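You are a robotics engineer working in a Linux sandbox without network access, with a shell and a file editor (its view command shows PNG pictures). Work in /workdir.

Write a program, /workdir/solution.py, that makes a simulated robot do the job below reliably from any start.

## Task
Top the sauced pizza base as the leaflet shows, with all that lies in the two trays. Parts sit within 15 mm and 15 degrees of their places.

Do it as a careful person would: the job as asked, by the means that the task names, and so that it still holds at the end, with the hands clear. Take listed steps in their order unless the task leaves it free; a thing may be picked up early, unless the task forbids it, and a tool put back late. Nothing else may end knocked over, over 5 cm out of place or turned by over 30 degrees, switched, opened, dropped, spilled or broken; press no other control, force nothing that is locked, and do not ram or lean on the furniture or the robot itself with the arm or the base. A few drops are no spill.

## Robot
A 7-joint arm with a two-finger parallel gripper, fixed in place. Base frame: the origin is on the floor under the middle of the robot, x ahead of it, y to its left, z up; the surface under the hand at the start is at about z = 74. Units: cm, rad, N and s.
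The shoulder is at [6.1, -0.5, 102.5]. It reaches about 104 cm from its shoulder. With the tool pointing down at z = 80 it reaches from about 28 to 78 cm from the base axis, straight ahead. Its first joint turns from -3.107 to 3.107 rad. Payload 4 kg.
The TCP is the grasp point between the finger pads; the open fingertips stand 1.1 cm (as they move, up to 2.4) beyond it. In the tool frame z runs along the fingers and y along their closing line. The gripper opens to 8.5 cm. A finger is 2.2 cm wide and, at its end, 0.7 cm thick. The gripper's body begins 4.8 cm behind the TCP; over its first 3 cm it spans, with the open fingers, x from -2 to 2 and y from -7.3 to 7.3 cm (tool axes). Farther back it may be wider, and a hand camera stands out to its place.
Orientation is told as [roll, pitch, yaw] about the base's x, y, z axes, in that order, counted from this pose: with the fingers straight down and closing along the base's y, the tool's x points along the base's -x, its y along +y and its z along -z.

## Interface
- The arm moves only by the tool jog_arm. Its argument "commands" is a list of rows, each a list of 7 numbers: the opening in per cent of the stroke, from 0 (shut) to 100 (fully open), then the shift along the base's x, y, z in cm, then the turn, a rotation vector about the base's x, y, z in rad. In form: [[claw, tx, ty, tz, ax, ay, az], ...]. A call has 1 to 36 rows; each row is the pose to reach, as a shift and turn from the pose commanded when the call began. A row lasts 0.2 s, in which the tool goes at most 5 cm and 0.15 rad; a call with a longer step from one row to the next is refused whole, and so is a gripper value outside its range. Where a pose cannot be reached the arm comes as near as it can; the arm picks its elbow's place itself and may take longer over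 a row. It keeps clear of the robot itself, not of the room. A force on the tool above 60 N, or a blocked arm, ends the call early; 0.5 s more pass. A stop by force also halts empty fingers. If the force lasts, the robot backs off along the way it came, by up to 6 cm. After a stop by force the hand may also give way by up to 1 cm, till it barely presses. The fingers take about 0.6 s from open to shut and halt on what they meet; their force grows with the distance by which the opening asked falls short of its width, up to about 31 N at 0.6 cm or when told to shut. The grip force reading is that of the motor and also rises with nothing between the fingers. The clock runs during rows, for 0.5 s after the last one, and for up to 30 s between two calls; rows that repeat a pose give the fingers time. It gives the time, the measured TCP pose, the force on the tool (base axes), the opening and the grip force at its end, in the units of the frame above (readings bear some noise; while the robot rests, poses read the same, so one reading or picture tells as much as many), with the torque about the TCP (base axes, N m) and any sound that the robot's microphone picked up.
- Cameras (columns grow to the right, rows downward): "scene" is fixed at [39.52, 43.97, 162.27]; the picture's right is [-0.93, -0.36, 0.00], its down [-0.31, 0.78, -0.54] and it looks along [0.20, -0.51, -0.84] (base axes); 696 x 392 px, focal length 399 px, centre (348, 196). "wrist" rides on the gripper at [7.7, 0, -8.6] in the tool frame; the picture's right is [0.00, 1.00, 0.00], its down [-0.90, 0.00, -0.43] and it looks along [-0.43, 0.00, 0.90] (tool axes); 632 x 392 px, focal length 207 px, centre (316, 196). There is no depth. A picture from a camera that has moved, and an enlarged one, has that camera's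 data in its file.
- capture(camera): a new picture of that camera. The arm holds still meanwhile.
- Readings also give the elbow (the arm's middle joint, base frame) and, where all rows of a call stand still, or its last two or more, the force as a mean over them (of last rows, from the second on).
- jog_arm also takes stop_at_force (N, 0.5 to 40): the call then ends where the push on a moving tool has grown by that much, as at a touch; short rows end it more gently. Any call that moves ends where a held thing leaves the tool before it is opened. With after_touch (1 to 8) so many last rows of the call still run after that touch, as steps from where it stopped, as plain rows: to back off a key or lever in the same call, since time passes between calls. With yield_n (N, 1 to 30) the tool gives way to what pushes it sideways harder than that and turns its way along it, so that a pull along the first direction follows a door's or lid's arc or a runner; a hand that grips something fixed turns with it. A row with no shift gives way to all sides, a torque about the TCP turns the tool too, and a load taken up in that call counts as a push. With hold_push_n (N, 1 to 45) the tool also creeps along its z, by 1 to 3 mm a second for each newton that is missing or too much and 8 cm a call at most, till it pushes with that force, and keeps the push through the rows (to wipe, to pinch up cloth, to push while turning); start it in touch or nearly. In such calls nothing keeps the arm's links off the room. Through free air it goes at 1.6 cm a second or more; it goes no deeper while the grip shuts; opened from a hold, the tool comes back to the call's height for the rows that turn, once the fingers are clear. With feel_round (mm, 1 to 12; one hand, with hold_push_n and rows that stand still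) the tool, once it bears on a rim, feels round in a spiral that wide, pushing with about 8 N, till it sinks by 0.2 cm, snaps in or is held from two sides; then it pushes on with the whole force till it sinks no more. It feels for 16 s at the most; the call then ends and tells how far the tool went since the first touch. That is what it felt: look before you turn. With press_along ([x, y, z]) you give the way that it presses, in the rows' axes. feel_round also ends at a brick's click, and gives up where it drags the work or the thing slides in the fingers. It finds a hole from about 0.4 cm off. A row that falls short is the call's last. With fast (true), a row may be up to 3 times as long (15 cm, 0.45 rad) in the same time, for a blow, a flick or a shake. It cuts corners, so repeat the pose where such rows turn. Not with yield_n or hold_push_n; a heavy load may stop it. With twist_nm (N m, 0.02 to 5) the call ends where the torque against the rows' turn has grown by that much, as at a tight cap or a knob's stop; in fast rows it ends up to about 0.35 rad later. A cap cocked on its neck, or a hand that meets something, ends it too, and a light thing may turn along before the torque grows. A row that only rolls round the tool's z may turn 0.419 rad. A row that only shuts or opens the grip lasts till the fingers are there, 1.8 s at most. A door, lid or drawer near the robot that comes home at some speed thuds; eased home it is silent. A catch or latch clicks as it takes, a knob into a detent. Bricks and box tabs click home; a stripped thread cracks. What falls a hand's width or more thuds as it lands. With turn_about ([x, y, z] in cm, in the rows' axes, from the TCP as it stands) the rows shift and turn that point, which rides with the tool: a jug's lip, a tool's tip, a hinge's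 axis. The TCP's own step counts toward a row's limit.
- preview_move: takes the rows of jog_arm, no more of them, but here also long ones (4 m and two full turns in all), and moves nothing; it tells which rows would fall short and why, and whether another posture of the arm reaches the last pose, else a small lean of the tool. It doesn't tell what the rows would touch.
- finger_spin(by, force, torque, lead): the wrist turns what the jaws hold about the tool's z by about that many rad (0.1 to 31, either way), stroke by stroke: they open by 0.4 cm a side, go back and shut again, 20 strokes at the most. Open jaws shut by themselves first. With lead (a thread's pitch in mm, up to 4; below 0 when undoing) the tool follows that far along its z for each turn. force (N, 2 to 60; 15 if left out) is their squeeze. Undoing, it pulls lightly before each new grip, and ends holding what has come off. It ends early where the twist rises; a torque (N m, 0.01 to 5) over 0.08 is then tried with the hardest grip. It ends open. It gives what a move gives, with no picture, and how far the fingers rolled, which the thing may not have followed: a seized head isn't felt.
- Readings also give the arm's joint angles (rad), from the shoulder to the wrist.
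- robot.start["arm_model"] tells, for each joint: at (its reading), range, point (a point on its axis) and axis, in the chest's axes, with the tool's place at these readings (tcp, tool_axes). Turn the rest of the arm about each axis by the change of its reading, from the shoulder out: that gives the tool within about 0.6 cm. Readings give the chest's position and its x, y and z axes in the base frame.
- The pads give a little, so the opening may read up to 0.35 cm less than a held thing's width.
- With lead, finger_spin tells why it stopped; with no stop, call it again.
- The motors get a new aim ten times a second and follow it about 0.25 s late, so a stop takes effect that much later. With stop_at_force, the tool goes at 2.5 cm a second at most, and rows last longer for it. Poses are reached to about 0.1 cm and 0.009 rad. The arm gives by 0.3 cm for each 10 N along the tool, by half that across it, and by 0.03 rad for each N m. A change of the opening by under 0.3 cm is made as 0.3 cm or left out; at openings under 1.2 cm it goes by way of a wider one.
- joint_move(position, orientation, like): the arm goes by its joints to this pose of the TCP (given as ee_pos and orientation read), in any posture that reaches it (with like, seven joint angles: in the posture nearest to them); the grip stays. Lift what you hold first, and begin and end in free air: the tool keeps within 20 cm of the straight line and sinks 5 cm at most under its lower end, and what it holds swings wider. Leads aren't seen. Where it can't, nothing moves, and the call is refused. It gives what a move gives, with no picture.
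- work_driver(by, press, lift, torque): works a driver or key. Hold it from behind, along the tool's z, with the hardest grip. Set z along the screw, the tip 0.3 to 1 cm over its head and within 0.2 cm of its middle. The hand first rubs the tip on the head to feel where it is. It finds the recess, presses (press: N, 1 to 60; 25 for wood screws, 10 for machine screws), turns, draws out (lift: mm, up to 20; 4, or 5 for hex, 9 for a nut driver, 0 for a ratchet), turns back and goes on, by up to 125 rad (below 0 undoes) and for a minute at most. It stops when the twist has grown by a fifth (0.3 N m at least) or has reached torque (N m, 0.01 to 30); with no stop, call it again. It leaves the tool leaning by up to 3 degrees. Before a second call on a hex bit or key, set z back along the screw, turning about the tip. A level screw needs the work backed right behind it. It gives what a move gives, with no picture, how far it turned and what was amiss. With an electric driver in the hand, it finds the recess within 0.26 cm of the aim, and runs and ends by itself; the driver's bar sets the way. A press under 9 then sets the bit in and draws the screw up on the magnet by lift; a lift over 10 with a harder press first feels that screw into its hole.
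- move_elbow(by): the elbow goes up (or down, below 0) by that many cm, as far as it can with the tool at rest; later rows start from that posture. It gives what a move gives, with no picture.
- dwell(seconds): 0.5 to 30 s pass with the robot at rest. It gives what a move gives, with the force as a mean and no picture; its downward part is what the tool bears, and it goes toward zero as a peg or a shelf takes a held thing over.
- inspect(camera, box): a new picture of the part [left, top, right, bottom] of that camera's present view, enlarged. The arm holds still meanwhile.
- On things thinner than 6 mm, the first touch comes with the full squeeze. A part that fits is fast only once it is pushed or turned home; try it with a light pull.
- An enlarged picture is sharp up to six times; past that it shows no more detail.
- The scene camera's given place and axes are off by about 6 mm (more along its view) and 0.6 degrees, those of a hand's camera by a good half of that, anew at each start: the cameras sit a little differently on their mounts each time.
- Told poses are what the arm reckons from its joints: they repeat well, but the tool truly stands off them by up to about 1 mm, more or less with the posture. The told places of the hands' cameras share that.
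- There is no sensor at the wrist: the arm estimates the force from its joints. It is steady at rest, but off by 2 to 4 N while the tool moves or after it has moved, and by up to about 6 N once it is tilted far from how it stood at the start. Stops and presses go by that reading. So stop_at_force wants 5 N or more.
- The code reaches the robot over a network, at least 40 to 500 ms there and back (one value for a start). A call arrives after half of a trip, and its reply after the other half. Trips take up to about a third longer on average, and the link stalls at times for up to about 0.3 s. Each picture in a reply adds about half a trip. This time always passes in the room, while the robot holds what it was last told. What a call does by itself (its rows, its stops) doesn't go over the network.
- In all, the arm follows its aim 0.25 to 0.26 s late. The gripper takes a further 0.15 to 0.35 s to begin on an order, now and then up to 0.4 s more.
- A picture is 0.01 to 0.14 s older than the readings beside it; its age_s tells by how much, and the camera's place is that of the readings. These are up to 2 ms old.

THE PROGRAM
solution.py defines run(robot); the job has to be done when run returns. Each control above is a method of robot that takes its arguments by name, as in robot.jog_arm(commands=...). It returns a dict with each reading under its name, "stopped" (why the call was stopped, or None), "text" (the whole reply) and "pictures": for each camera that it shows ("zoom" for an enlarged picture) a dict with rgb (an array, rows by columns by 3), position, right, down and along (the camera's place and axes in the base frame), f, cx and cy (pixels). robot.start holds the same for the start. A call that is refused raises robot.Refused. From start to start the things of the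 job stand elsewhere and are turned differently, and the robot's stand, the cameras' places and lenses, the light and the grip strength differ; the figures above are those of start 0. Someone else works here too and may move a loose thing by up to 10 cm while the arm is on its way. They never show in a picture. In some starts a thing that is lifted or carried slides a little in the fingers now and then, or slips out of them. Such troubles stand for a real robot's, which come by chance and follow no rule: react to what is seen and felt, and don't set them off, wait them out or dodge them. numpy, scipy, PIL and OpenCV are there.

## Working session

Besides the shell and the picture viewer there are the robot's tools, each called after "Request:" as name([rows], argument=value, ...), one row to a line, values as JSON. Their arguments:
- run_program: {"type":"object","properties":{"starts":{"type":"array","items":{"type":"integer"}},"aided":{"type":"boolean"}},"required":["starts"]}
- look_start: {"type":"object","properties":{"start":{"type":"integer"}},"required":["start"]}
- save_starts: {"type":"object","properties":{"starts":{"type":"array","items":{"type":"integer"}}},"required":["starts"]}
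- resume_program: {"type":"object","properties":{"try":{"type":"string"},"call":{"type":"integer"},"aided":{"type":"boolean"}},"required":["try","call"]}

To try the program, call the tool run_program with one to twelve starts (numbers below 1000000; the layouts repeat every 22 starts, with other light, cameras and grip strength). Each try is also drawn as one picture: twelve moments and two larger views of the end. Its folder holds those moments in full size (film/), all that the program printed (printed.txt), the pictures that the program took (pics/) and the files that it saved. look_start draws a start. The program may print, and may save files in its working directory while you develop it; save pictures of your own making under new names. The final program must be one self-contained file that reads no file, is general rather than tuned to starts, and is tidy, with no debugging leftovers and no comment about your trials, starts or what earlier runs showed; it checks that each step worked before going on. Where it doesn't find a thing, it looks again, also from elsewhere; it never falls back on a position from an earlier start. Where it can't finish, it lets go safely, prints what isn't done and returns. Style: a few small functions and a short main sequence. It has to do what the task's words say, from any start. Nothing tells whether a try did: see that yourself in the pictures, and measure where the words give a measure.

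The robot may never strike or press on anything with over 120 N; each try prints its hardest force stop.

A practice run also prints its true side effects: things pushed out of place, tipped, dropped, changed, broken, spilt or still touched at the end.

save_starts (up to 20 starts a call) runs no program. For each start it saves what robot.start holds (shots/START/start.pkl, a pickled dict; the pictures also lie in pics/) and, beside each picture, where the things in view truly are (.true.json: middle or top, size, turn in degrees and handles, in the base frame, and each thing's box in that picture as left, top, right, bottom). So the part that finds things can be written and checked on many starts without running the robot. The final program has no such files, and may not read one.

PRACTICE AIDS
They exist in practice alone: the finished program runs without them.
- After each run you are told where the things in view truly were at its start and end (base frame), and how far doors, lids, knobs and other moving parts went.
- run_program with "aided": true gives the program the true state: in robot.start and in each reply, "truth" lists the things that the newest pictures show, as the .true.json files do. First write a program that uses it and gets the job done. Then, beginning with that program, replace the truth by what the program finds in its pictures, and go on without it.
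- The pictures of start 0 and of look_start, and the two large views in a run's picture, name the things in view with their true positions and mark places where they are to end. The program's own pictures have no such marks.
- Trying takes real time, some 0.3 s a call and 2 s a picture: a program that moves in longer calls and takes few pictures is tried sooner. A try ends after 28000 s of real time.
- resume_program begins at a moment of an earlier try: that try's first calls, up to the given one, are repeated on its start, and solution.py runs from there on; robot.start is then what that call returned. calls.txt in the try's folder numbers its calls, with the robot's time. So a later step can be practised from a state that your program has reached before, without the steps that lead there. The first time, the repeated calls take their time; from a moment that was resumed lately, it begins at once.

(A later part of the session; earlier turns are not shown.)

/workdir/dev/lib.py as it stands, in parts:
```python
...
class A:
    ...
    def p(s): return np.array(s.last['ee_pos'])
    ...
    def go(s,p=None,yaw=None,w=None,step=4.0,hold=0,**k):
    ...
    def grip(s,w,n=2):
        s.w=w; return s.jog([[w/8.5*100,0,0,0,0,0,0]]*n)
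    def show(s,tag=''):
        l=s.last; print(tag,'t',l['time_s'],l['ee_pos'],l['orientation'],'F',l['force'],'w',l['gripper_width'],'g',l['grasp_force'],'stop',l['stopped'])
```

View /workdir/dev/t.png

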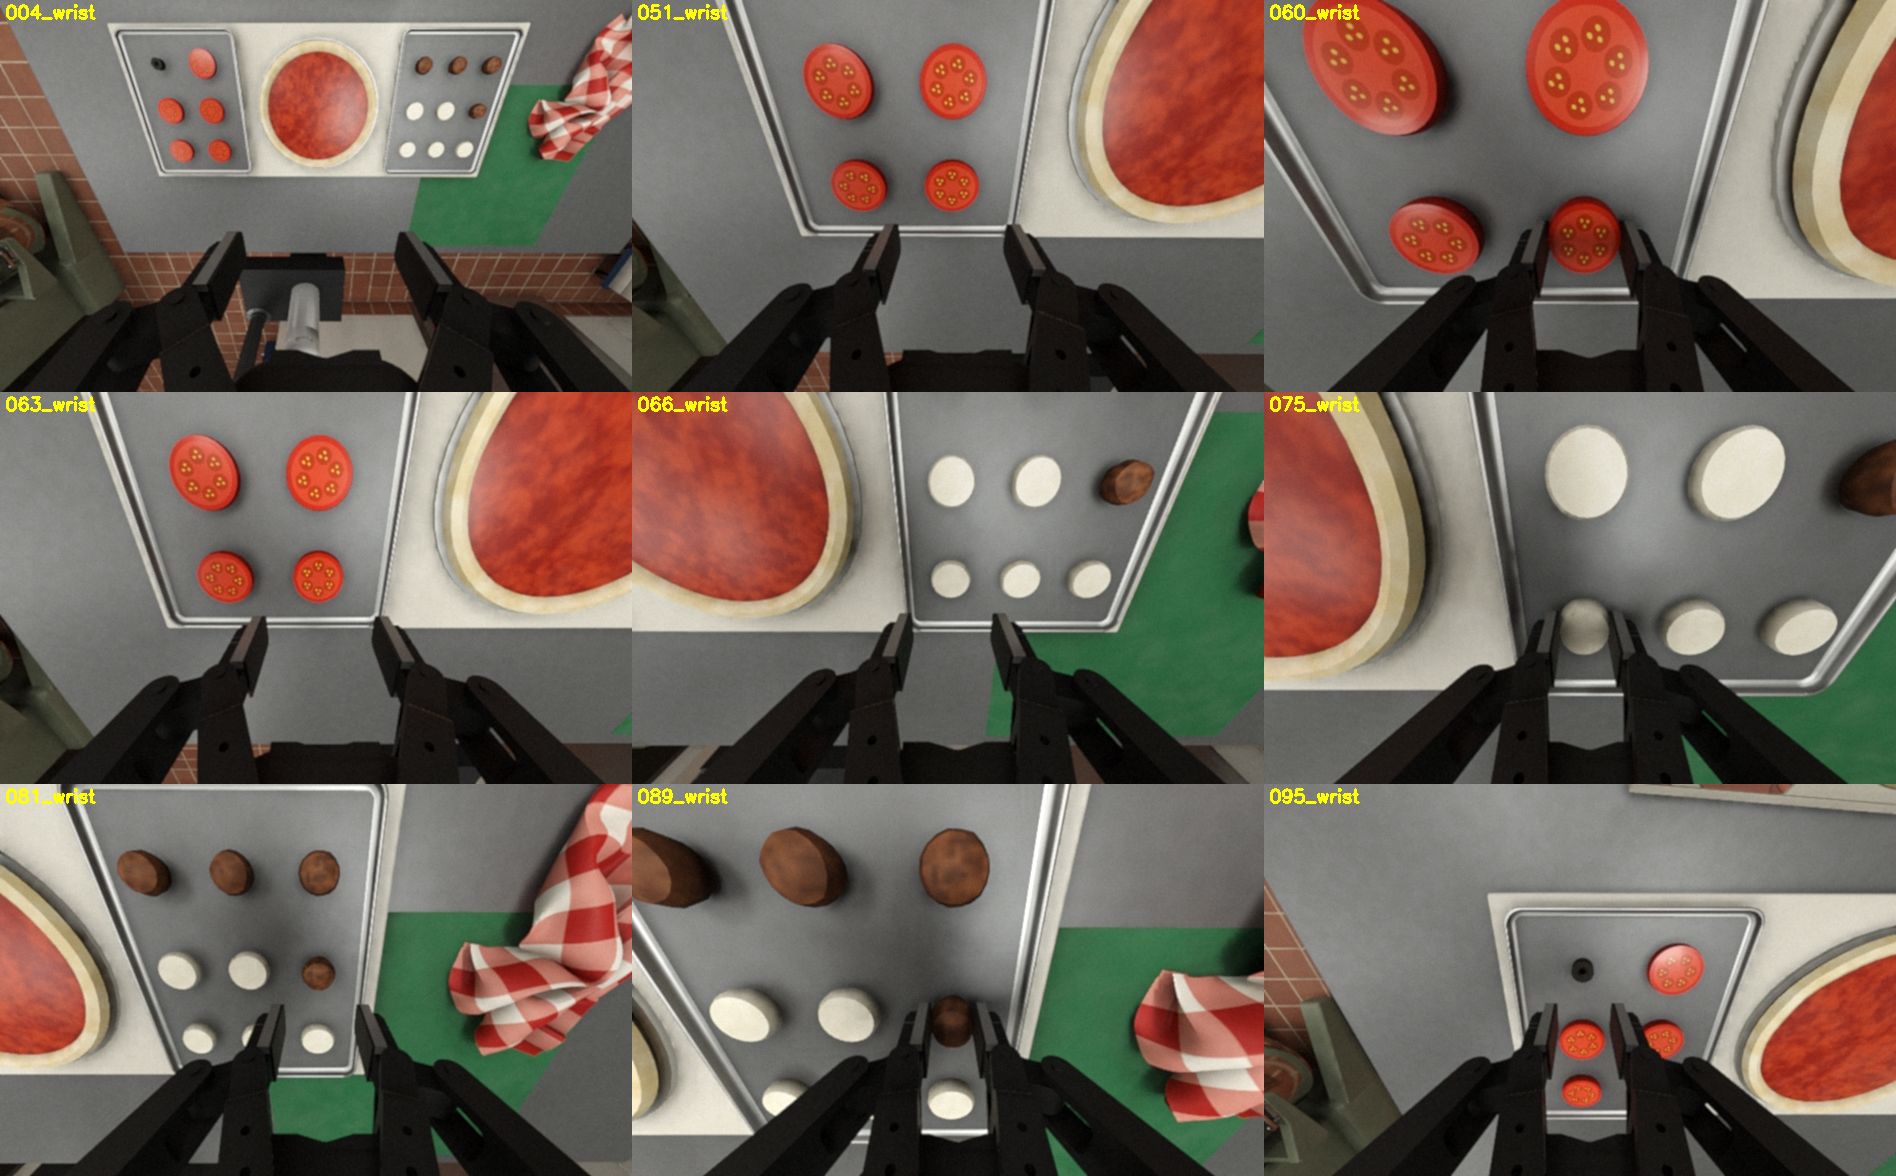

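```bash
cd /workdir; cat dev/lib.py > solution.py; cat >> solution.py <<'E'
def near(a,name,p):
    r=a.r.capture(camera='wrist')
    T=r['truth']; T=T['things'] if isinstance(T,dict) else T
    c=[t for t in T if t['name'].find(name)>=0]
    return min(c,key=lambda t:np.linalg.norm(np.array(t['centre'][:2])-p[:2]))
def tip(w): return np.interp(w,[0,2,3,4,5,6,7,8.5],[2.4,2.41,2.35,2.23,2.07,1.86,1.6,1.08])
def run(robot):
    a=A(robot)
    ids={52.46:4.9,28.65:4.8,45.87:4.7,49.89:4.6,34.14:4.5}
    w=ids[min(ids,key=lambda k:abs(k-a.p[0]))]
    a.go([52,0,112],np.pi)
    t=near(a,'tomato',np.array([50,0])); c=np.array(t['centre'])
    a.go([c[0],c[1],84],np.pi,w=6.4)
    for k in range(2):
        t=near(a,'tomato',c); c=np.array(t['centre'])
        z=75.8+0.15+tip(w)
        a.go([c[0],c[1],z],np.pi,step=1.5); a.show('down')
        t=near(a,'tomato',c)
        if np.linalg.norm(np.array(t['centre'])-c)<.3: break
        a.go([c[0],c[1],84],np.pi); t=near(a,'tomato',c); c=np.array(t['centre']); a.go([c[0],c[1],84],np.pi)
    a.grip(w); a.show('grip %.2f'%w)
    for k in range(2): a.last=robot.dwell(seconds=1); a.show()
    a.go([c[0],c[1],z+3],np.pi,step=1.0); a.show('up'); print(near(a,'tomato',c))
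    a.go([c[0],c[1]-10,z+3],np.pi,step=2.0); a.show('side');
    a.go([c[0],c[1],z+3],np.pi,step=2.0); a.show('back'); print(near(a,'tomato',c))
    a.go([c[0],c[1],z+.1],np.pi,step=1.0); a.show('dn')
    a.grip(6.2); a.go([c[0],c[1],84],np.pi); print(near(a,'tomato',c))
E
```

```text
(no output)
```

Request:
run_program(starts=[0,1,2,3,4], aided=true)

```text
start 0: the program ran to its end; ended at 33 s after 18 calls; force stops 0; side effects: none; picture: runs/005_start0/film.png
truly, at the start (base frame, cm): thick tomato slice middle [54.6, 18.2, 76.3], turned -90.0 degrees; thick tomato slice middle [54.6, 26.8, 76.3], turned -67.0 degrees; thick tomato slice middle [63.0, 18.2, 76.3], turned -44.0 degrees; thick tomato slice middle [63.0, 26.8, 76.3], turned -21.0 degrees; thick tomato slice middle [71.4, 18.2, 76.3], turned 2.0 degrees; mozzarella slice middle [55.0, -24.1, 76.4], turned -90.0 degrees; mozzarella slice middle [55.0, -30.5, 76.4], turned -90.0 degrees; mozzarella slice middle [55.0, -36.9, 76.4], turned -90.0 degrees; mozzarella slice middle [63.0, -24.1, 76.4], turned -90.0 degrees; mozzarella slice middle [63.0, -30.5, 76.4], turned -90.0 degrees; sausage ball middle [63.0, -36.9, 77.1], turned -90.0 degrees; sausage ball middle [71.0, -24.1, 77.1], turned -20.0 degrees; sausage ball middle [71.0, -30.5, 77.1], turned 50.0 degrees; sausage ball middle [71.0, -36.9, 77.1], turned 120.0 degrees; olive half middle [71.4, 26.8, 76.4], turned -90.0 degrees; sauced pizza base middle [63.0, -4.0, 76.5], turned -90.0 degrees
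truly, at the end (base frame, cm): thick tomato slice middle [54.5, 18.2, 76.3], turned -90.0 degrees; thick tomato slice middle [54.6, 26.8, 76.3], turned -67.0 degrees; thick tomato slice middle [63.0, 18.2, 76.3], turned -44.0 degrees; thick tomato slice middle [63.0, 26.8, 76.3], turned -21.0 degrees; thick tomato slice middle [71.4, 18.2, 76.3], turned 2.0 degrees; mozzarella slice middle [55.0, -30.5, 76.4], turned -90.0 degrees; mozzarella slice middle [55.0, -36.9, 76.4], turned -90.0 degrees; mozzarella slice middle [63.0, -24.1, 76.4], turned -90.0 degrees; mozzarella slice middle [63.0, -30.5, 76.4], turned -90.0 degrees; sausage ball middle [63.0, -36.9, 77.1], turned -90.0 degrees; sausage ball middle [71.0, -24.1, 77.1], turned -20.0 degrees; sausage ball middle [71.0, -30.5, 77.1], turned 50.0 degrees; sausage ball middle [71.0, -36.9, 77.1], turned 120.0 degrees; olive half middle [71.4, 26.8, 76.4], turned -90.0 degrees; topping tray middle [63.0, 22.5, 76.0], turned -90.0 degrees; sauced pizza base middle [63.0, -4.0, 76.5], turned -90.0 degrees
down t 11.3 [54.61, 18.19, 78.08] [-0.002, -0.002, 3.14] F [-0.4, -0.3, 0.4] w 6.44 g 0.0 stop None
grip 4.90 t 14.1 [54.61, 18.19, 78.12] [-0.002, 0.0, 3.142] F [-0.4, 0.1, 1.7] w 4.76 g 1.3 stop None
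 t 16.1 [54.61, 18.19, 78.12] [-0.002, 0.0, 3.14] F [-0.2, 0.0, 1.8] w 4.76 g 1.5 stop None
 t 18.1 [54.61, 18.18, 78.12] [-0.002, 0.0, 3.14] F [-0.3, -0.3, 1.7] w 4.76 g 1.3 stop None
up t 19.7 [54.63, 18.17, 80.96] [0.002, -0.005, -3.135] F [0.7, 0.0, -1.6] w 4.76 g 1.3 stop None
{'name': 'thick tomato slice', 'centre': [54.6, 18.2, 79.2], 'size': [5.1, 5.1, 1.0], 'yaw': -90.0, 'tilt': 0, 'foot_top_z': [78.7, 79.7]}
side t 22.4 [54.56, 8.28, 81.04] [-0.003, -0.003, 3.14] F [0.0, 0.7, -0.3] w 4.76 g 1.0 stop None
back t 25.2 [54.62, 18.17, 81.18] [0.004, 0.007, 3.14] F [-0.1, -0.8, -0.7] w 4.76 g 1.0 stop None
{'name': 'thick tomato slice', 'centre': [54.6, 18.2, 79.3], 'size': [5.1, 5.1, 1.0], 'yaw': -90.0, 'tilt': 1, 'foot_top_z': [78.8, 79.9]}
dn t 28.0 [54.54, 18.14, 78.11] [-0.005, 0.004, 3.14] F [0.4, -0.7, 1.8] w 4.76 g 1.7 stop stopped in row 4: the held thing left the tool; the commanded pose is now the measured one
{'name': 'thick tomato slice', 'centre': [54.5, 18.2, 76.3], 'size': [5.1, 5.1, 1.0], 'yaw': -90.0, 'tilt': 0, 'foot_top_z': [75.8, 76.8]}

start 1: the program ran to its end; ended at 22 s after 18 calls; force stops 0; side effects: none; picture: runs/005_start1/film.png
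truly, at the start (base frame, cm): thick tomato slice middle [49.6, 33.2, 76.3], turned -90.0 degrees; thick tomato slice middle [49.6, 41.8, 76.3], turned -67.0 degrees; thick tomato slice middle [58.0, 33.2, 76.3], turned -44.0 degrees; thick tomato slice middle [58.0, 41.8, 76.3], turned -21.0 degrees; thick tomato slice middle [66.4, 33.2, 76.3], turned 2.0 degrees; mozzarella slice middle [50.0, -9.1, 76.4], turned -90.0 degrees; mozzarella slice middle [50.0, -15.5, 76.4], turned -90.0 degrees; mozzarella slice middle [50.0, -21.9, 76.4], turned -90.0 degrees; mozzarella slice middle [58.0, -9.1, 76.4], turned -90.0 degrees; mozzarella slice middle [58.0, -15.5, 76.4], turned -90.0 degrees; sausage ball middle [58.0, -21.9, 77.1], turned -90.0 degrees; sausage ball middle [66.0, -9.1, 77.1], turned -20.0 degrees; sausage ball middle [66.0, -15.5, 77.1], turned 50.0 degrees; sausage ball middle [66.0, -21.9, 77.1], turned 120.0 degrees; olive half middle [66.4, 41.8, 76.4], turned -90.0 degrees; topping tray middle [58.0, 37.5, 76.0], turned -90.0 degrees
truly, at the end (base frame, cm): thick tomato slice middle [49.6, 33.2, 76.3], turned -90.0 degrees; thick tomato slice middle [49.6, 41.8, 76.3], turned -67.0 degrees; thick tomato slice middle [58.0, 33.2, 76.3], turned -44.0 degrees; thick tomato slice middle [58.0, 41.8, 76.3], turned -21.0 degrees; thick tomato slice middle [66.4, 33.2, 76.3], turned 2.0 degrees; mozzarella slice middle [50.0, -9.1, 76.4], turned -90.0 degrees; mozzarella slice middle [50.0, -15.5, 76.4], turned -90.0 degrees; mozzarella slice middle [50.0, -21.9, 76.4], turned -90.0 degrees; mozzarella slice middle [58.0, -9.1, 76.4], turned -90.0 degrees; mozzarella slice middle [58.0, -15.5, 76.4], turned -90.0 degrees; sausage ball middle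 [58.0, -21.9, 77.1], turned -90.0 degrees; sausage ball middle [66.0, -9.1, 77.1], turned -20.0 degrees; sausage ball middle [66.0, -15.5, 77.1], turned 50.0 degrees; sausage ball middle [66.0, -21.9, 77.1], turned 120.0 degrees; olive half middle [66.4, 41.8, 76.4], turned -90.0 degrees; topping tray middle [58.0, 37.5, 76.0], turned -90.0 degrees
down t 9.5 [49.63, 33.08, 77.99] [0.002, 0.002, 3.142] F [-0.7, 1.1, -0.2] w 6.39 g 0.1 stop None
grip 4.80 t 10.9 [49.59, 33.11, 78.04] [0.002, 0.002, -3.142] F [-0.9, 1.0, 0.4] w 4.83 g 0.4 stop None
 t 12.5 [49.59, 33.11, 78.04] [0.002, 0.002, -3.142] F [-0.9, 0.8, 0.7] w 4.83 g 1.0 stop None
 t 14.1 [49.58, 33.11, 78.04] [0.002, 0.002, -3.142] F [-0.8, 0.9, 0.7] w 4.83 g 0.9 stop None
up t 15.4 [49.6, 33.23, 81.06] [0.002, 0.002, -3.142] F [0.6, -0.5, -1.1] w 4.83 g 0.3 stop None
{'name': 'thick tomato slice', 'centre': [49.6, 33.2, 79.3], 'size': [5.1, 5.1, 1.0], 'yaw': -90.0, 'tilt': 0, 'foot_top_z': [78.8, 79.8]}
side t 17.3 [49.58, 23.21, 81.08] [-0.005, -0.004, 3.141] F [-0.4, 0.3, 0.6] w 4.83 g 0.6 stop None
back t 18.8 [49.61, 33.21, 80.98] [0.0, -0.003, 3.142] F [0.7, 0.3, -0.2] w 4.83 g 0.0 stop None
{'name': 'thick tomato slice', 'centre': [49.6, 33.3, 79.2], 'size': [5.1, 5.1, 1.0], 'yaw': -90.0, 'tilt': 0, 'foot_top_z': [78.7, 79.8]}
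dn t 20.1 [49.64, 33.17, 78.15] [-0.001, 0.007, 3.142] F [1.4, -0.4, 0.2] w 4.83 g 0.7 stop None
{'name': 'thick tomato slice', 'centre': [49.6, 33.2, 76.3], 'size': [5.1, 5.1, 1.0], 'yaw': -90.0, 'tilt': 0, 'foot_top_z': [75.8, 76.8]}

start 2: the program ran to its end; ended at 24 s after 18 calls; force stops 0; side effects: none; picture: runs/005_start2/film.png
truly, at the start (base frame, cm): thick tomato slice middle [49.6, 18.2, 76.3], turned -90.0 degrees; thick tomato slice middle [49.6, 26.8, 76.3], turned -67.0 degrees; thick tomato slice middle [58.0, 18.2, 76.3], turned -44.0 degrees; thick tomato slice middle [58.0, 26.8, 76.3], turned -21.0 degrees; thick tomato slice middle [66.4, 18.2, 76.3], turned 2.0 degrees; mozzarella slice middle [50.0, -24.1, 76.4], turned -90.0 degrees; mozzarella slice middle [50.0, -30.5, 76.4], turned -90.0 degrees; mozzarella slice middle [50.0, -36.9, 76.4], turned -90.0 degrees; mozzarella slice middle [58.0, -24.1, 76.4], turned -90.0 degrees; mozzarella slice middle [58.0, -30.5, 76.4], turned -90.0 degrees; sausage ball middle [58.0, -36.9, 77.1], turned -90.0 degrees; sausage ball middle [66.0, -24.1, 77.1], turned -20.0 degrees; sausage ball middle [66.0, -30.5, 77.1], turned 50.0 degrees; sausage ball middle [66.0, -36.9, 77.1], turned 120.0 degrees; olive half middle [66.4, 26.8, 76.4], turned -90.0 degrees; sauced pizza base middle [58.0, -4.0, 76.5], turned -90.0 degrees
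truly, at the end (base frame, cm): thick tomato slice middle [49.6, 18.2, 76.3], turned -90.0 degrees; thick tomato slice middle [49.6, 26.8, 76.3], turned -67.0 degrees; thick tomato slice middle [58.0, 18.2, 76.3], turned -44.0 degrees; thick tomato slice middle [58.0, 26.8, 76.3], turned -21.0 degrees; thick tomato slice middle [66.4, 18.2, 76.3], turned 2.0 degrees; mozzarella slice middle [50.0, -24.1, 76.4], turned -90.0 degrees; mozzarella slice middle [50.0, -30.5, 76.4], turned -90.0 degrees; mozzarella slice middle [50.0, -36.9, 76.4], turned -90.0 degrees; mozzarella slice middle [58.0, -24.1, 76.4], turned -90.0 degrees; mozzarella slice middle [58.0, -30.5, 76.4], turned -90.0 degrees; sausage ball middle [58.0, -36.9, 77.1], turned -90.0 degrees; sausage ball middle [66.0, -24.1, 77.1], turned -20.0 degrees; sausage ball middle [66.0, -30.5, 77.1], turned 50.0 degrees; sausage ball middle [66.0, -36.9, 77.1], turned 120.0 degrees; olive half middle [66.4, 26.8, 76.4], turned -90.0 degrees; topping tray middle [58.0, 22.5, 76.0], turned -90.0 degrees
down t 9.9 [49.51, 18.17, 78.02] [0.0, -0.009, 3.142] F [0.5, 0.9, 0.0] w 6.38 g 0.1 stop None
grip 4.70 t 12.1 [49.5, 18.19, 78.0] [0.0, -0.009, 3.14] F [0.5, 0.3, 1.4] w 4.79 g 1.8 stop None
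 t 13.7 [49.48, 18.28, 77.98] [0.0, -0.009, 3.14] F [0.6, 0.3, 1.0] w 4.79 g 1.1 stop None
 t 15.3 [49.48, 18.28, 77.98] [0.0, -0.009, 3.14] F [0.4, 0.6, 0.9] w 4.79 g 2.1 stop None
up t 16.7 [49.62, 18.15, 81.05] [0.002, 0.005, -3.141] F [0.1, -0.3, -1.9] w 4.75 g 1.0 stop None
{'name': 'thick tomato slice', 'centre': [49.7, 18.1, 79.4], 'size': [5.1, 5.1, 1.0], 'yaw': -90.0, 'tilt': 1, 'foot_top_z': [78.9, 80.0]}
side t 18.4 [49.65, 8.19, 81.07] [0.0, 0.005, -3.14] F [0.5, 0.8, -0.6] w 4.75 g 0.8 stop None
back t 20.1 [49.6, 18.21, 80.99] [-0.003, 0.0, -3.142] F [1.1, -1.5, 0.4] w 4.75 g 0.7 stop None
{'name': 'thick tomato slice', 'centre': [49.7, 18.3, 79.4], 'size': [5.1, 5.1, 1.0], 'yaw': -90.0, 'tilt': 1, 'foot_top_z': [78.8, 79.9]}
dn t 21.4 [49.53, 18.26, 78.2] [-0.002, -0.007, -3.14] F [1.0, -0.2, 0.2] w 4.75 g 1.2 stop None
{'name': 'thick tomato slice', 'centre': [49.6, 18.2, 76.3], 'size': [5.1, 5.1, 1.0], 'yaw': -90.0, 'tilt': 0, 'foot_top_z': [75.8, 76.8]}

start 3: the program ran to its end; ended at 24 s after 18 calls; force stops 0; side effects: none; picture: runs/005_start3/film.png
truly, at the start (base frame, cm): thick tomato slice middle [49.6, 38.2, 76.3], turned -90.0 degrees; thick tomato slice middle [49.6, 46.8, 76.3], turned -67.0 degrees; thick tomato slice middle [58.0, 38.2, 76.3], turned -44.0 degrees; thick tomato slice middle [58.0, 46.8, 76.3], turned -21.0 degrees; thick tomato slice middle [66.4, 38.2, 76.3], turned 2.0 degrees; mozzarella slice middle [50.0, -4.1, 76.4], turned -90.0 degrees; mozzarella slice middle [50.0, -10.5, 76.4], turned -90.0 degrees; mozzarella slice middle [50.0, -16.9, 76.4], turned -90.0 degrees; mozzarella slice middle [58.0, -4.1, 76.4], turned -90.0 degrees; mozzarella slice middle [58.0, -10.5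, 76.4], turned -90.0 degrees; sausage ball middle [58.0, -16.9, 77.1], turned -90.0 degrees; sausage ball middle [66.0, -4.1, 77.1], turned -20.0 degrees; sausage ball middle [66.0, -10.5, 77.1], turned 50.0 degrees; sausage ball middle [66.0, -16.9, 77.1], turned 120.0 degrees; olive half middle [66.4, 46.8, 76.4], turned -90.0 degrees; topping tray middle [58.0, -10.5, 76.0], turned -90.0 degrees
truly, at the end (base frame, cm): thick tomato slice middle [49.6, 38.2, 76.3], turned -90.0 degrees; thick tomato slice middle [49.6, 46.8, 76.3], turned -67.0 degrees; thick tomato slice middle [58.0, 38.2, 76.3], turned -44.0 degrees; thick tomato slice middle [58.0, 46.8, 76.3], turned -21.0 degrees; thick tomato slice middle [66.4, 38.2, 76.3], turned 2.0 degrees; mozzarella slice middle [50.0, -4.1, 76.4], turned -90.0 degrees; sausage ball middle [58.0, -16.9, 77.1], turned -90.0 degrees; sausage ball middle [66.0, -10.5, 77.1], turned 50.0 degrees; sausage ball middle [66.0, -16.9, 77.1], turned 120.0 degrees; olive half middle [66.4, 46.8, 76.4], turned -90.0 degrees; topping tray middle [58.0, 42.5, 76.0], turned -90.0 degrees; sauced pizza base middle [58.0, 16.0, 76.5], turned -90.0 degrees; small pizza screen middle [58.0, 16.0, 75.6], turned -90.0 degrees; topping board middle [58.0, 16.0, 74.7], turned -90.0 degrees; pizza leaflet middle [86.3, 20.3, 87.3], turned -84.0 degrees
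down t 9.7 [49.6, 38.14, 78.16] [0.0, 0.0, -3.14] F [-1.0, -1.0, -0.2] w 6.43 g 0.1 stop None
grip 4.60 t 12.1 [49.62, 38.14, 78.03] [0.0, -0.002, -3.141] F [-0.9, -0.2, 0.9] w 5.09 g 2.7 stop stopped in row 2: the held thing left the tool; the commanded pose is now the measured one
 t 13.6 [49.63, 38.15, 78.07] [0.0, 0.0, -3.141] F [-0.6, -0.2, 1.4] w 4.64 g 1.6 stop None
 t 15.2 [49.63, 38.15, 78.07] [0.0, 0.0, -3.141] F [-0.4, -0.3, 1.5] w 4.64 g 2.0 stop None
up t 16.6 [49.51, 38.24, 81.11] [0.0, 0.0, -3.141] F [0.2, -0.9, -1.9] w 4.61 g 1.8 stop None
{'name': 'thick tomato slice', 'centre': [49.5, 38.3, 79.3], 'size': [5.1, 5.1, 1.0], 'yaw': -90.0, 'tilt': 0, 'foot_top_z': [78.8, 79.8]}
side t 18.5 [49.64, 28.11, 81.01] [-0.002, -0.002, -3.14] F [0.2, 0.3, -1.7] w 4.64 g 1.9 stop None
back t 20.2 [49.55, 38.27, 81.05] [0.002, -0.002, -3.141] F [0.5, -0.9, -0.5] w 4.64 g 2.0 stop None
{'name': 'thick tomato slice', 'centre': [49.6, 38.3, 79.3], 'size': [5.1, 5.1, 1.0], 'yaw': -90.0, 'tilt': 0, 'foot_top_z': [78.8, 79.8]}
dn t 21.5 [49.64, 38.16, 78.15] [0.0, -0.002, -3.141] F [-1.2, -0.3, 1.2] w 4.64 g 1.1 stop None
{'name': 'thick tomato slice', 'centre': [49.6, 38.2, 76.3], 'size': [5.1, 5.1, 1.0], 'yaw': -90.0, 'tilt': 0, 'foot_top_z': [75.8, 76.8]}

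start 4: the program ran to its end; ended at 25 s after 18 calls; force stops 0; side effects: none; picture: runs/005_start4/film.png
truly, at the start (base frame, cm): thick tomato slice middle [54.6, 18.2, 76.3], turned -90.0 degrees; thick tomato slice middle [54.6, 26.8, 76.3], turned -67.0 degrees; thick tomato slice middle [63.0, 18.2, 76.3], turned -44.0 degrees; thick tomato slice middle [63.0, 26.8, 76.3], turned -21.0 degrees; thick tomato slice middle [71.4, 18.2, 76.3], turned 2.0 degrees; mozzarella slice middle [55.0, -24.1, 76.4], turned -90.0 degrees; mozzarella slice middle [55.0, -30.5, 76.4], turned -90.0 degrees; mozzarella slice middle [55.0, -36.9, 76.4], turned -90.0 degrees; mozzarella slice middle [63.0, -24.1, 76.4], turned -90.0 degrees; mozzarella slice middle [63.0, -30.5, 76.4], turned -90.0 degrees; sausage ball middle [63.0, -36.9, 77.1], turned -90.0 degrees; sausage ball middle [71.0, -24.1, 77.1], turned -20.0 degrees; sausage ball middle [71.0, -30.5, 77.1], turned 50.0 degrees; sausage ball middle [71.0, -36.9, 77.1], turned 120.0 degrees; olive half middle [71.4, 26.8, 76.4], turned -90.0 degrees; topping tray middle [63.0, -30.5, 76.0], turned -90.0 degrees
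truly, at the end (base frame, cm): thick tomato slice middle [54.7, 18.2, 76.3], turned -90.0 degrees; thick tomato slice middle [54.6, 26.8, 76.3], turned -67.0 degrees; thick tomato slice middle [63.0, 18.2, 76.3], turned -44.0 degrees; thick tomato slice middle [63.0, 26.8, 76.3], turned -21.0 degrees; thick tomato slice middle [71.4, 18.2, 76.3], turned 2.0 degrees; mozzarella slice middle [55.0, -24.1, 76.4], turned -90.0 degrees; mozzarella slice middle [55.0, -30.5, 76.4], turned -90.0 degrees; olive half middle [71.4, 26.8, 76.4], turned -90.0 degrees; topping tray middle [63.0, 22.5, 76.0], turned -90.0 degrees; sauced pizza base middle [63.0, -4.0, 76.5], turned -90.0 degrees; small pizza screen middle [63.0, -4.0, 75.6], turned -90.0 degrees; topping board middle [63.0, -4.0, 74.7], turned -90.0 degrees; pizza leaflet middle [92.3, -3.3, 87.3], turned -85.0 degrees
down t 9.8 [54.5, 18.24, 78.16] [-0.002, 0.0, 3.14] F [-0.7, 0.1, -0.6] w 6.39 g 0.0 stop None
grip 4.50 t 11.9 [54.48, 18.23, 78.13] [-0.009, 0.005, 3.14] F [-0.2, 0.5, 0.0] w 4.65 g 1.8 stop None
 t 13.6 [54.48, 18.23, 78.13] [-0.009, 0.005, 3.14] F [-0.2, 0.4, 0.1] w 4.65 g 1.6 stop None
 t 15.3 [54.48, 18.23, 78.13] [-0.009, 0.005, 3.14] F [-0.2, 0.5, 0.1] w 4.65 g 2.1 stop None
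up t 16.6 [54.65, 18.21, 81.05] [0.004, -0.006, 3.14] F [0.5, 0.5, -1.5] w 4.65 g 1.9 stop None
{'name': 'thick tomato slice', 'centre': [54.7, 18.2, 79.3], 'size': [5.1, 5.1, 1.0], 'yaw': -90.0, 'tilt': 1, 'foot_top_z': [78.7, 79.8]}
side t 18.8 [54.56, 8.2, 81.13] [-0.005, 0.004, -3.14] F [0.3, 1.9, -0.1] w 4.65 g 1.7 stop None
back t 20.7 [54.64, 18.23, 81.14] [0.008, 0.004, 3.142] F [0.4, -0.1, -1.0] w 4.65 g 1.9 stop None
{'name': 'thick tomato slice', 'centre': [54.7, 18.2, 79.3], 'size': [5.1, 5.1, 1.0], 'yaw': -90.0, 'tilt': 1, 'foot_top_z': [78.7, 79.8]}
dn t 22.3 [54.59, 18.19, 78.16] [0.002, -0.004, -3.142] F [0.5, -0.2, -0.1] w 4.65 g 1.6 stop None
{'name': 'thick tomato slice', 'centre': [54.7, 18.2, 76.3], 'size': [5.1, 5.1, 1.0], 'yaw': -90.0, 'tilt': 0, 'foot_top_z': [75.8, 76.8]}
```

```bash
cd /workdir; ls runs/005_start0/pics | head -12; cat dev/lib.py > dev/aided.py; cat >> dev/aided.py <<'E'
def tip(w): return np.interp(w,[0,2,3,4,5,6,7,8.5],[2.4,2.41,2.35,2.23,2.07,1.86,1.6,1.08])
K={'tomato':dict(d=5.1,h=1.0,grip=4.75,up=.15,carry=78.6),'mozzarella':dict(d=3.6,h=1.2,grip=3.3,up=.2,carry=79.8),'sausage':dict(d=3.0,h=2.6,grip=2.75,up=.6,carry=80.2),'olive':dict(d=2.1,h=1.2,grip=1.9,up=.2,carry=80.2)}
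LOG=[]
class W:
    def __init__(s,a): s.a=a; s.pizza=None; s.n=0
    def look(s,tag):
        r=s.a.r.capture(camera='wrist'); T=r['truth']; T=T['things'] if isinstance(T,dict) else T
        LOG.append(dict(tag=tag,pic=r['pictures']['wrist'],truth=T,ee=s.a.p,ori=s.a.last['orientation'],w=s.a.last['gripper_width']))
        for t in T:
            if 'base' in t['name']:
                c=np.array(t['centre'][:2])
                if s.pizza is not None and np.linalg.norm(c-s.pizza)>.15: print('PIZZA MOVED',s.pizza,c)
                s.pizza=c
        return T
def of(T,k): return [t for t in T if k in t['name']]
def fmt(t): return '%s %s tilt %s foot %s'%(t['name'][:9],t['centre'],t['tilt'],t['foot_top_z'][0])
def nearest(T,k,p):
    c=of(T,k)
    return min(c,key=lambda t:np.linalg.norm(np.array(t['centre'][:2])-p[:2])) if c else None
def run(robot):
    try: main(robot)
    finally: pickle.dump(LOG,open('log.pkl','wb'))
def main(robot):
    a=A(robot); w=W(a); pi=np.pi
    a.go([50,0,112],pi); w.look('survey')
    if w.pizza is None: a.go([52,10,115],pi); w.look('survey')
    P=w.pizza
    for yaw,dy in ((pi/2,-12),(pi*1.5,12),(pi,22),(pi,-22)):
        a.go([P[0]-4,P[1]+dy,100],yaw); w.look('cal')
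    ring=[(0,0,pi),(-7.2,0,pi),(7.2,0,pi),(0,-7.2,pi/2),(0,7.2,pi*1.5)]
    s=5.66; SA=76.6
    places=[('tomato',*r,SA) for r in ring]+[('mozzarella',*r,SA+1) for r in ring]+[('sausage',x,y,pi-np.sign(x*y)*pi/4,SA) for x,y in((s,s),(-s,s),(s,-s),(-s,-s))]+[('olive',0,0,pi,SA+2.2)]
    done=[]
    for kind,dx,dy,yaw,z in places:
        k=K[kind]
        for attempt in range(4):
            a.go([w.pizza[0]-4,w.pizza[1],98],pi); T=w.look('pizza')
            goal=w.pizza+[dx,dy]
            t=nearest(T,kind,goal)
            if t and np.linalg.norm(t['centre'][:2]-goal)<.8 and t['tilt']<10:
                print(' ok',fmt(t),np.round(t['centre'][:2]-goal,1)); done.append((kind,np.array([dx,dy]))); break
            c=[t for t in of(T,kind) if not any(kk==kind and np.linalg.norm(t['centre'][:2]-w.pizza-d)<1 for kk,d in done)]
            if not c: print('none',kind); break
            t=nearest(c,kind,goal); c=np.array(t['centre'])
            a.go([c[0],c[1],86],yaw,w=k['d']+1.4); t=nearest(w.look('hover'),kind,c)
            if np.linalg.norm(t['centre']-c)>.3: print('MOVED before hover',c,fmt(t)); continue
            zg=t['foot_top_z'][0]+k['up']+tip(k['grip'])
            a.go([c[0],c[1],t['foot_top_z'][1]+.6+tip(a.w)],yaw,step=1.5); t=nearest(w.look('pre'),kind,c)
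            if np.linalg.norm(t['centre']-c)>.3: print('MOVED before pre',c,fmt(t)); a.go([c[0],c[1],86],yaw); continue
            a.go([c[0],c[1],zg],yaw,step=.7)
            a.grip(k['grip'],3); g=(a.last['gripper_width'],a.last['grasp_force'],a.last['stopped'] and 'L')
            zc=zg+k['carry']-t['foot_top_z'][0]; off=zg-t['foot_top_z'][0]
            a.go([c[0],c[1],zc],yaw,step=1.0); st=a.last['stopped']; t=nearest(w.look('lift'),kind,a.p)
            rel=lambda t:np.round(np.array(t['centre'])-a.p+[0,0,off-k['h']/2],1)
            print(kind[:3],g,'lift',a.last['gripper_width'],a.last['grasp_force'],rel(t),t['tilt'],st and st[:45],end=' | ')
            if np.linalg.norm(rel(t))<1.5:
                for n in range(3):
                    a.go([*goal,zc],yaw,step=2.5); st=a.last['stopped']; t=nearest(w.look('carry'),kind,a.p)
                    print('carry',a.last['gripper_width'],a.last['grasp_force'],rel(t),t['tilt'],st and st[:45],end=' | ')
                    if not st or np.linalg.norm(rel(t))>1.5: break
            if np.linalg.norm(rel(t))>1.5:
                print('LOST',fmt(t),'pizza',w.pizza); a.go(a.p+[0,0,6],yaw,w=k['d']+1.4); w.look('lost'); continue
            goal=w.pizza+[dx,dy]
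            a.go([*(goal-rel(t)[:2]),z+off+.15],yaw,step=.7); st=a.last['stopped']
            if st: print('dn',st[:45],end=''); a.go([*(goal-rel(t)[:2]),z+off+.15],yaw,step=.7)
            a.grip(k['d']+.8,3); a.go([*goal,86],yaw,step=1.5); w.look('placed')
    a.go([w.pizza[0]-4,w.pizza[1],98],pi); T=w.look('pizza')
E
cp dev/aided.py solution.py
```

```text
000_scene.json
000_scene.png
000_wrist.json
000_wrist.png
003_wrist.json
003_wrist.png
005_wrist.json
005_wrist.png
008_wrist.json
008_wrist.png
014_wrist.json
014_wrist.png
```

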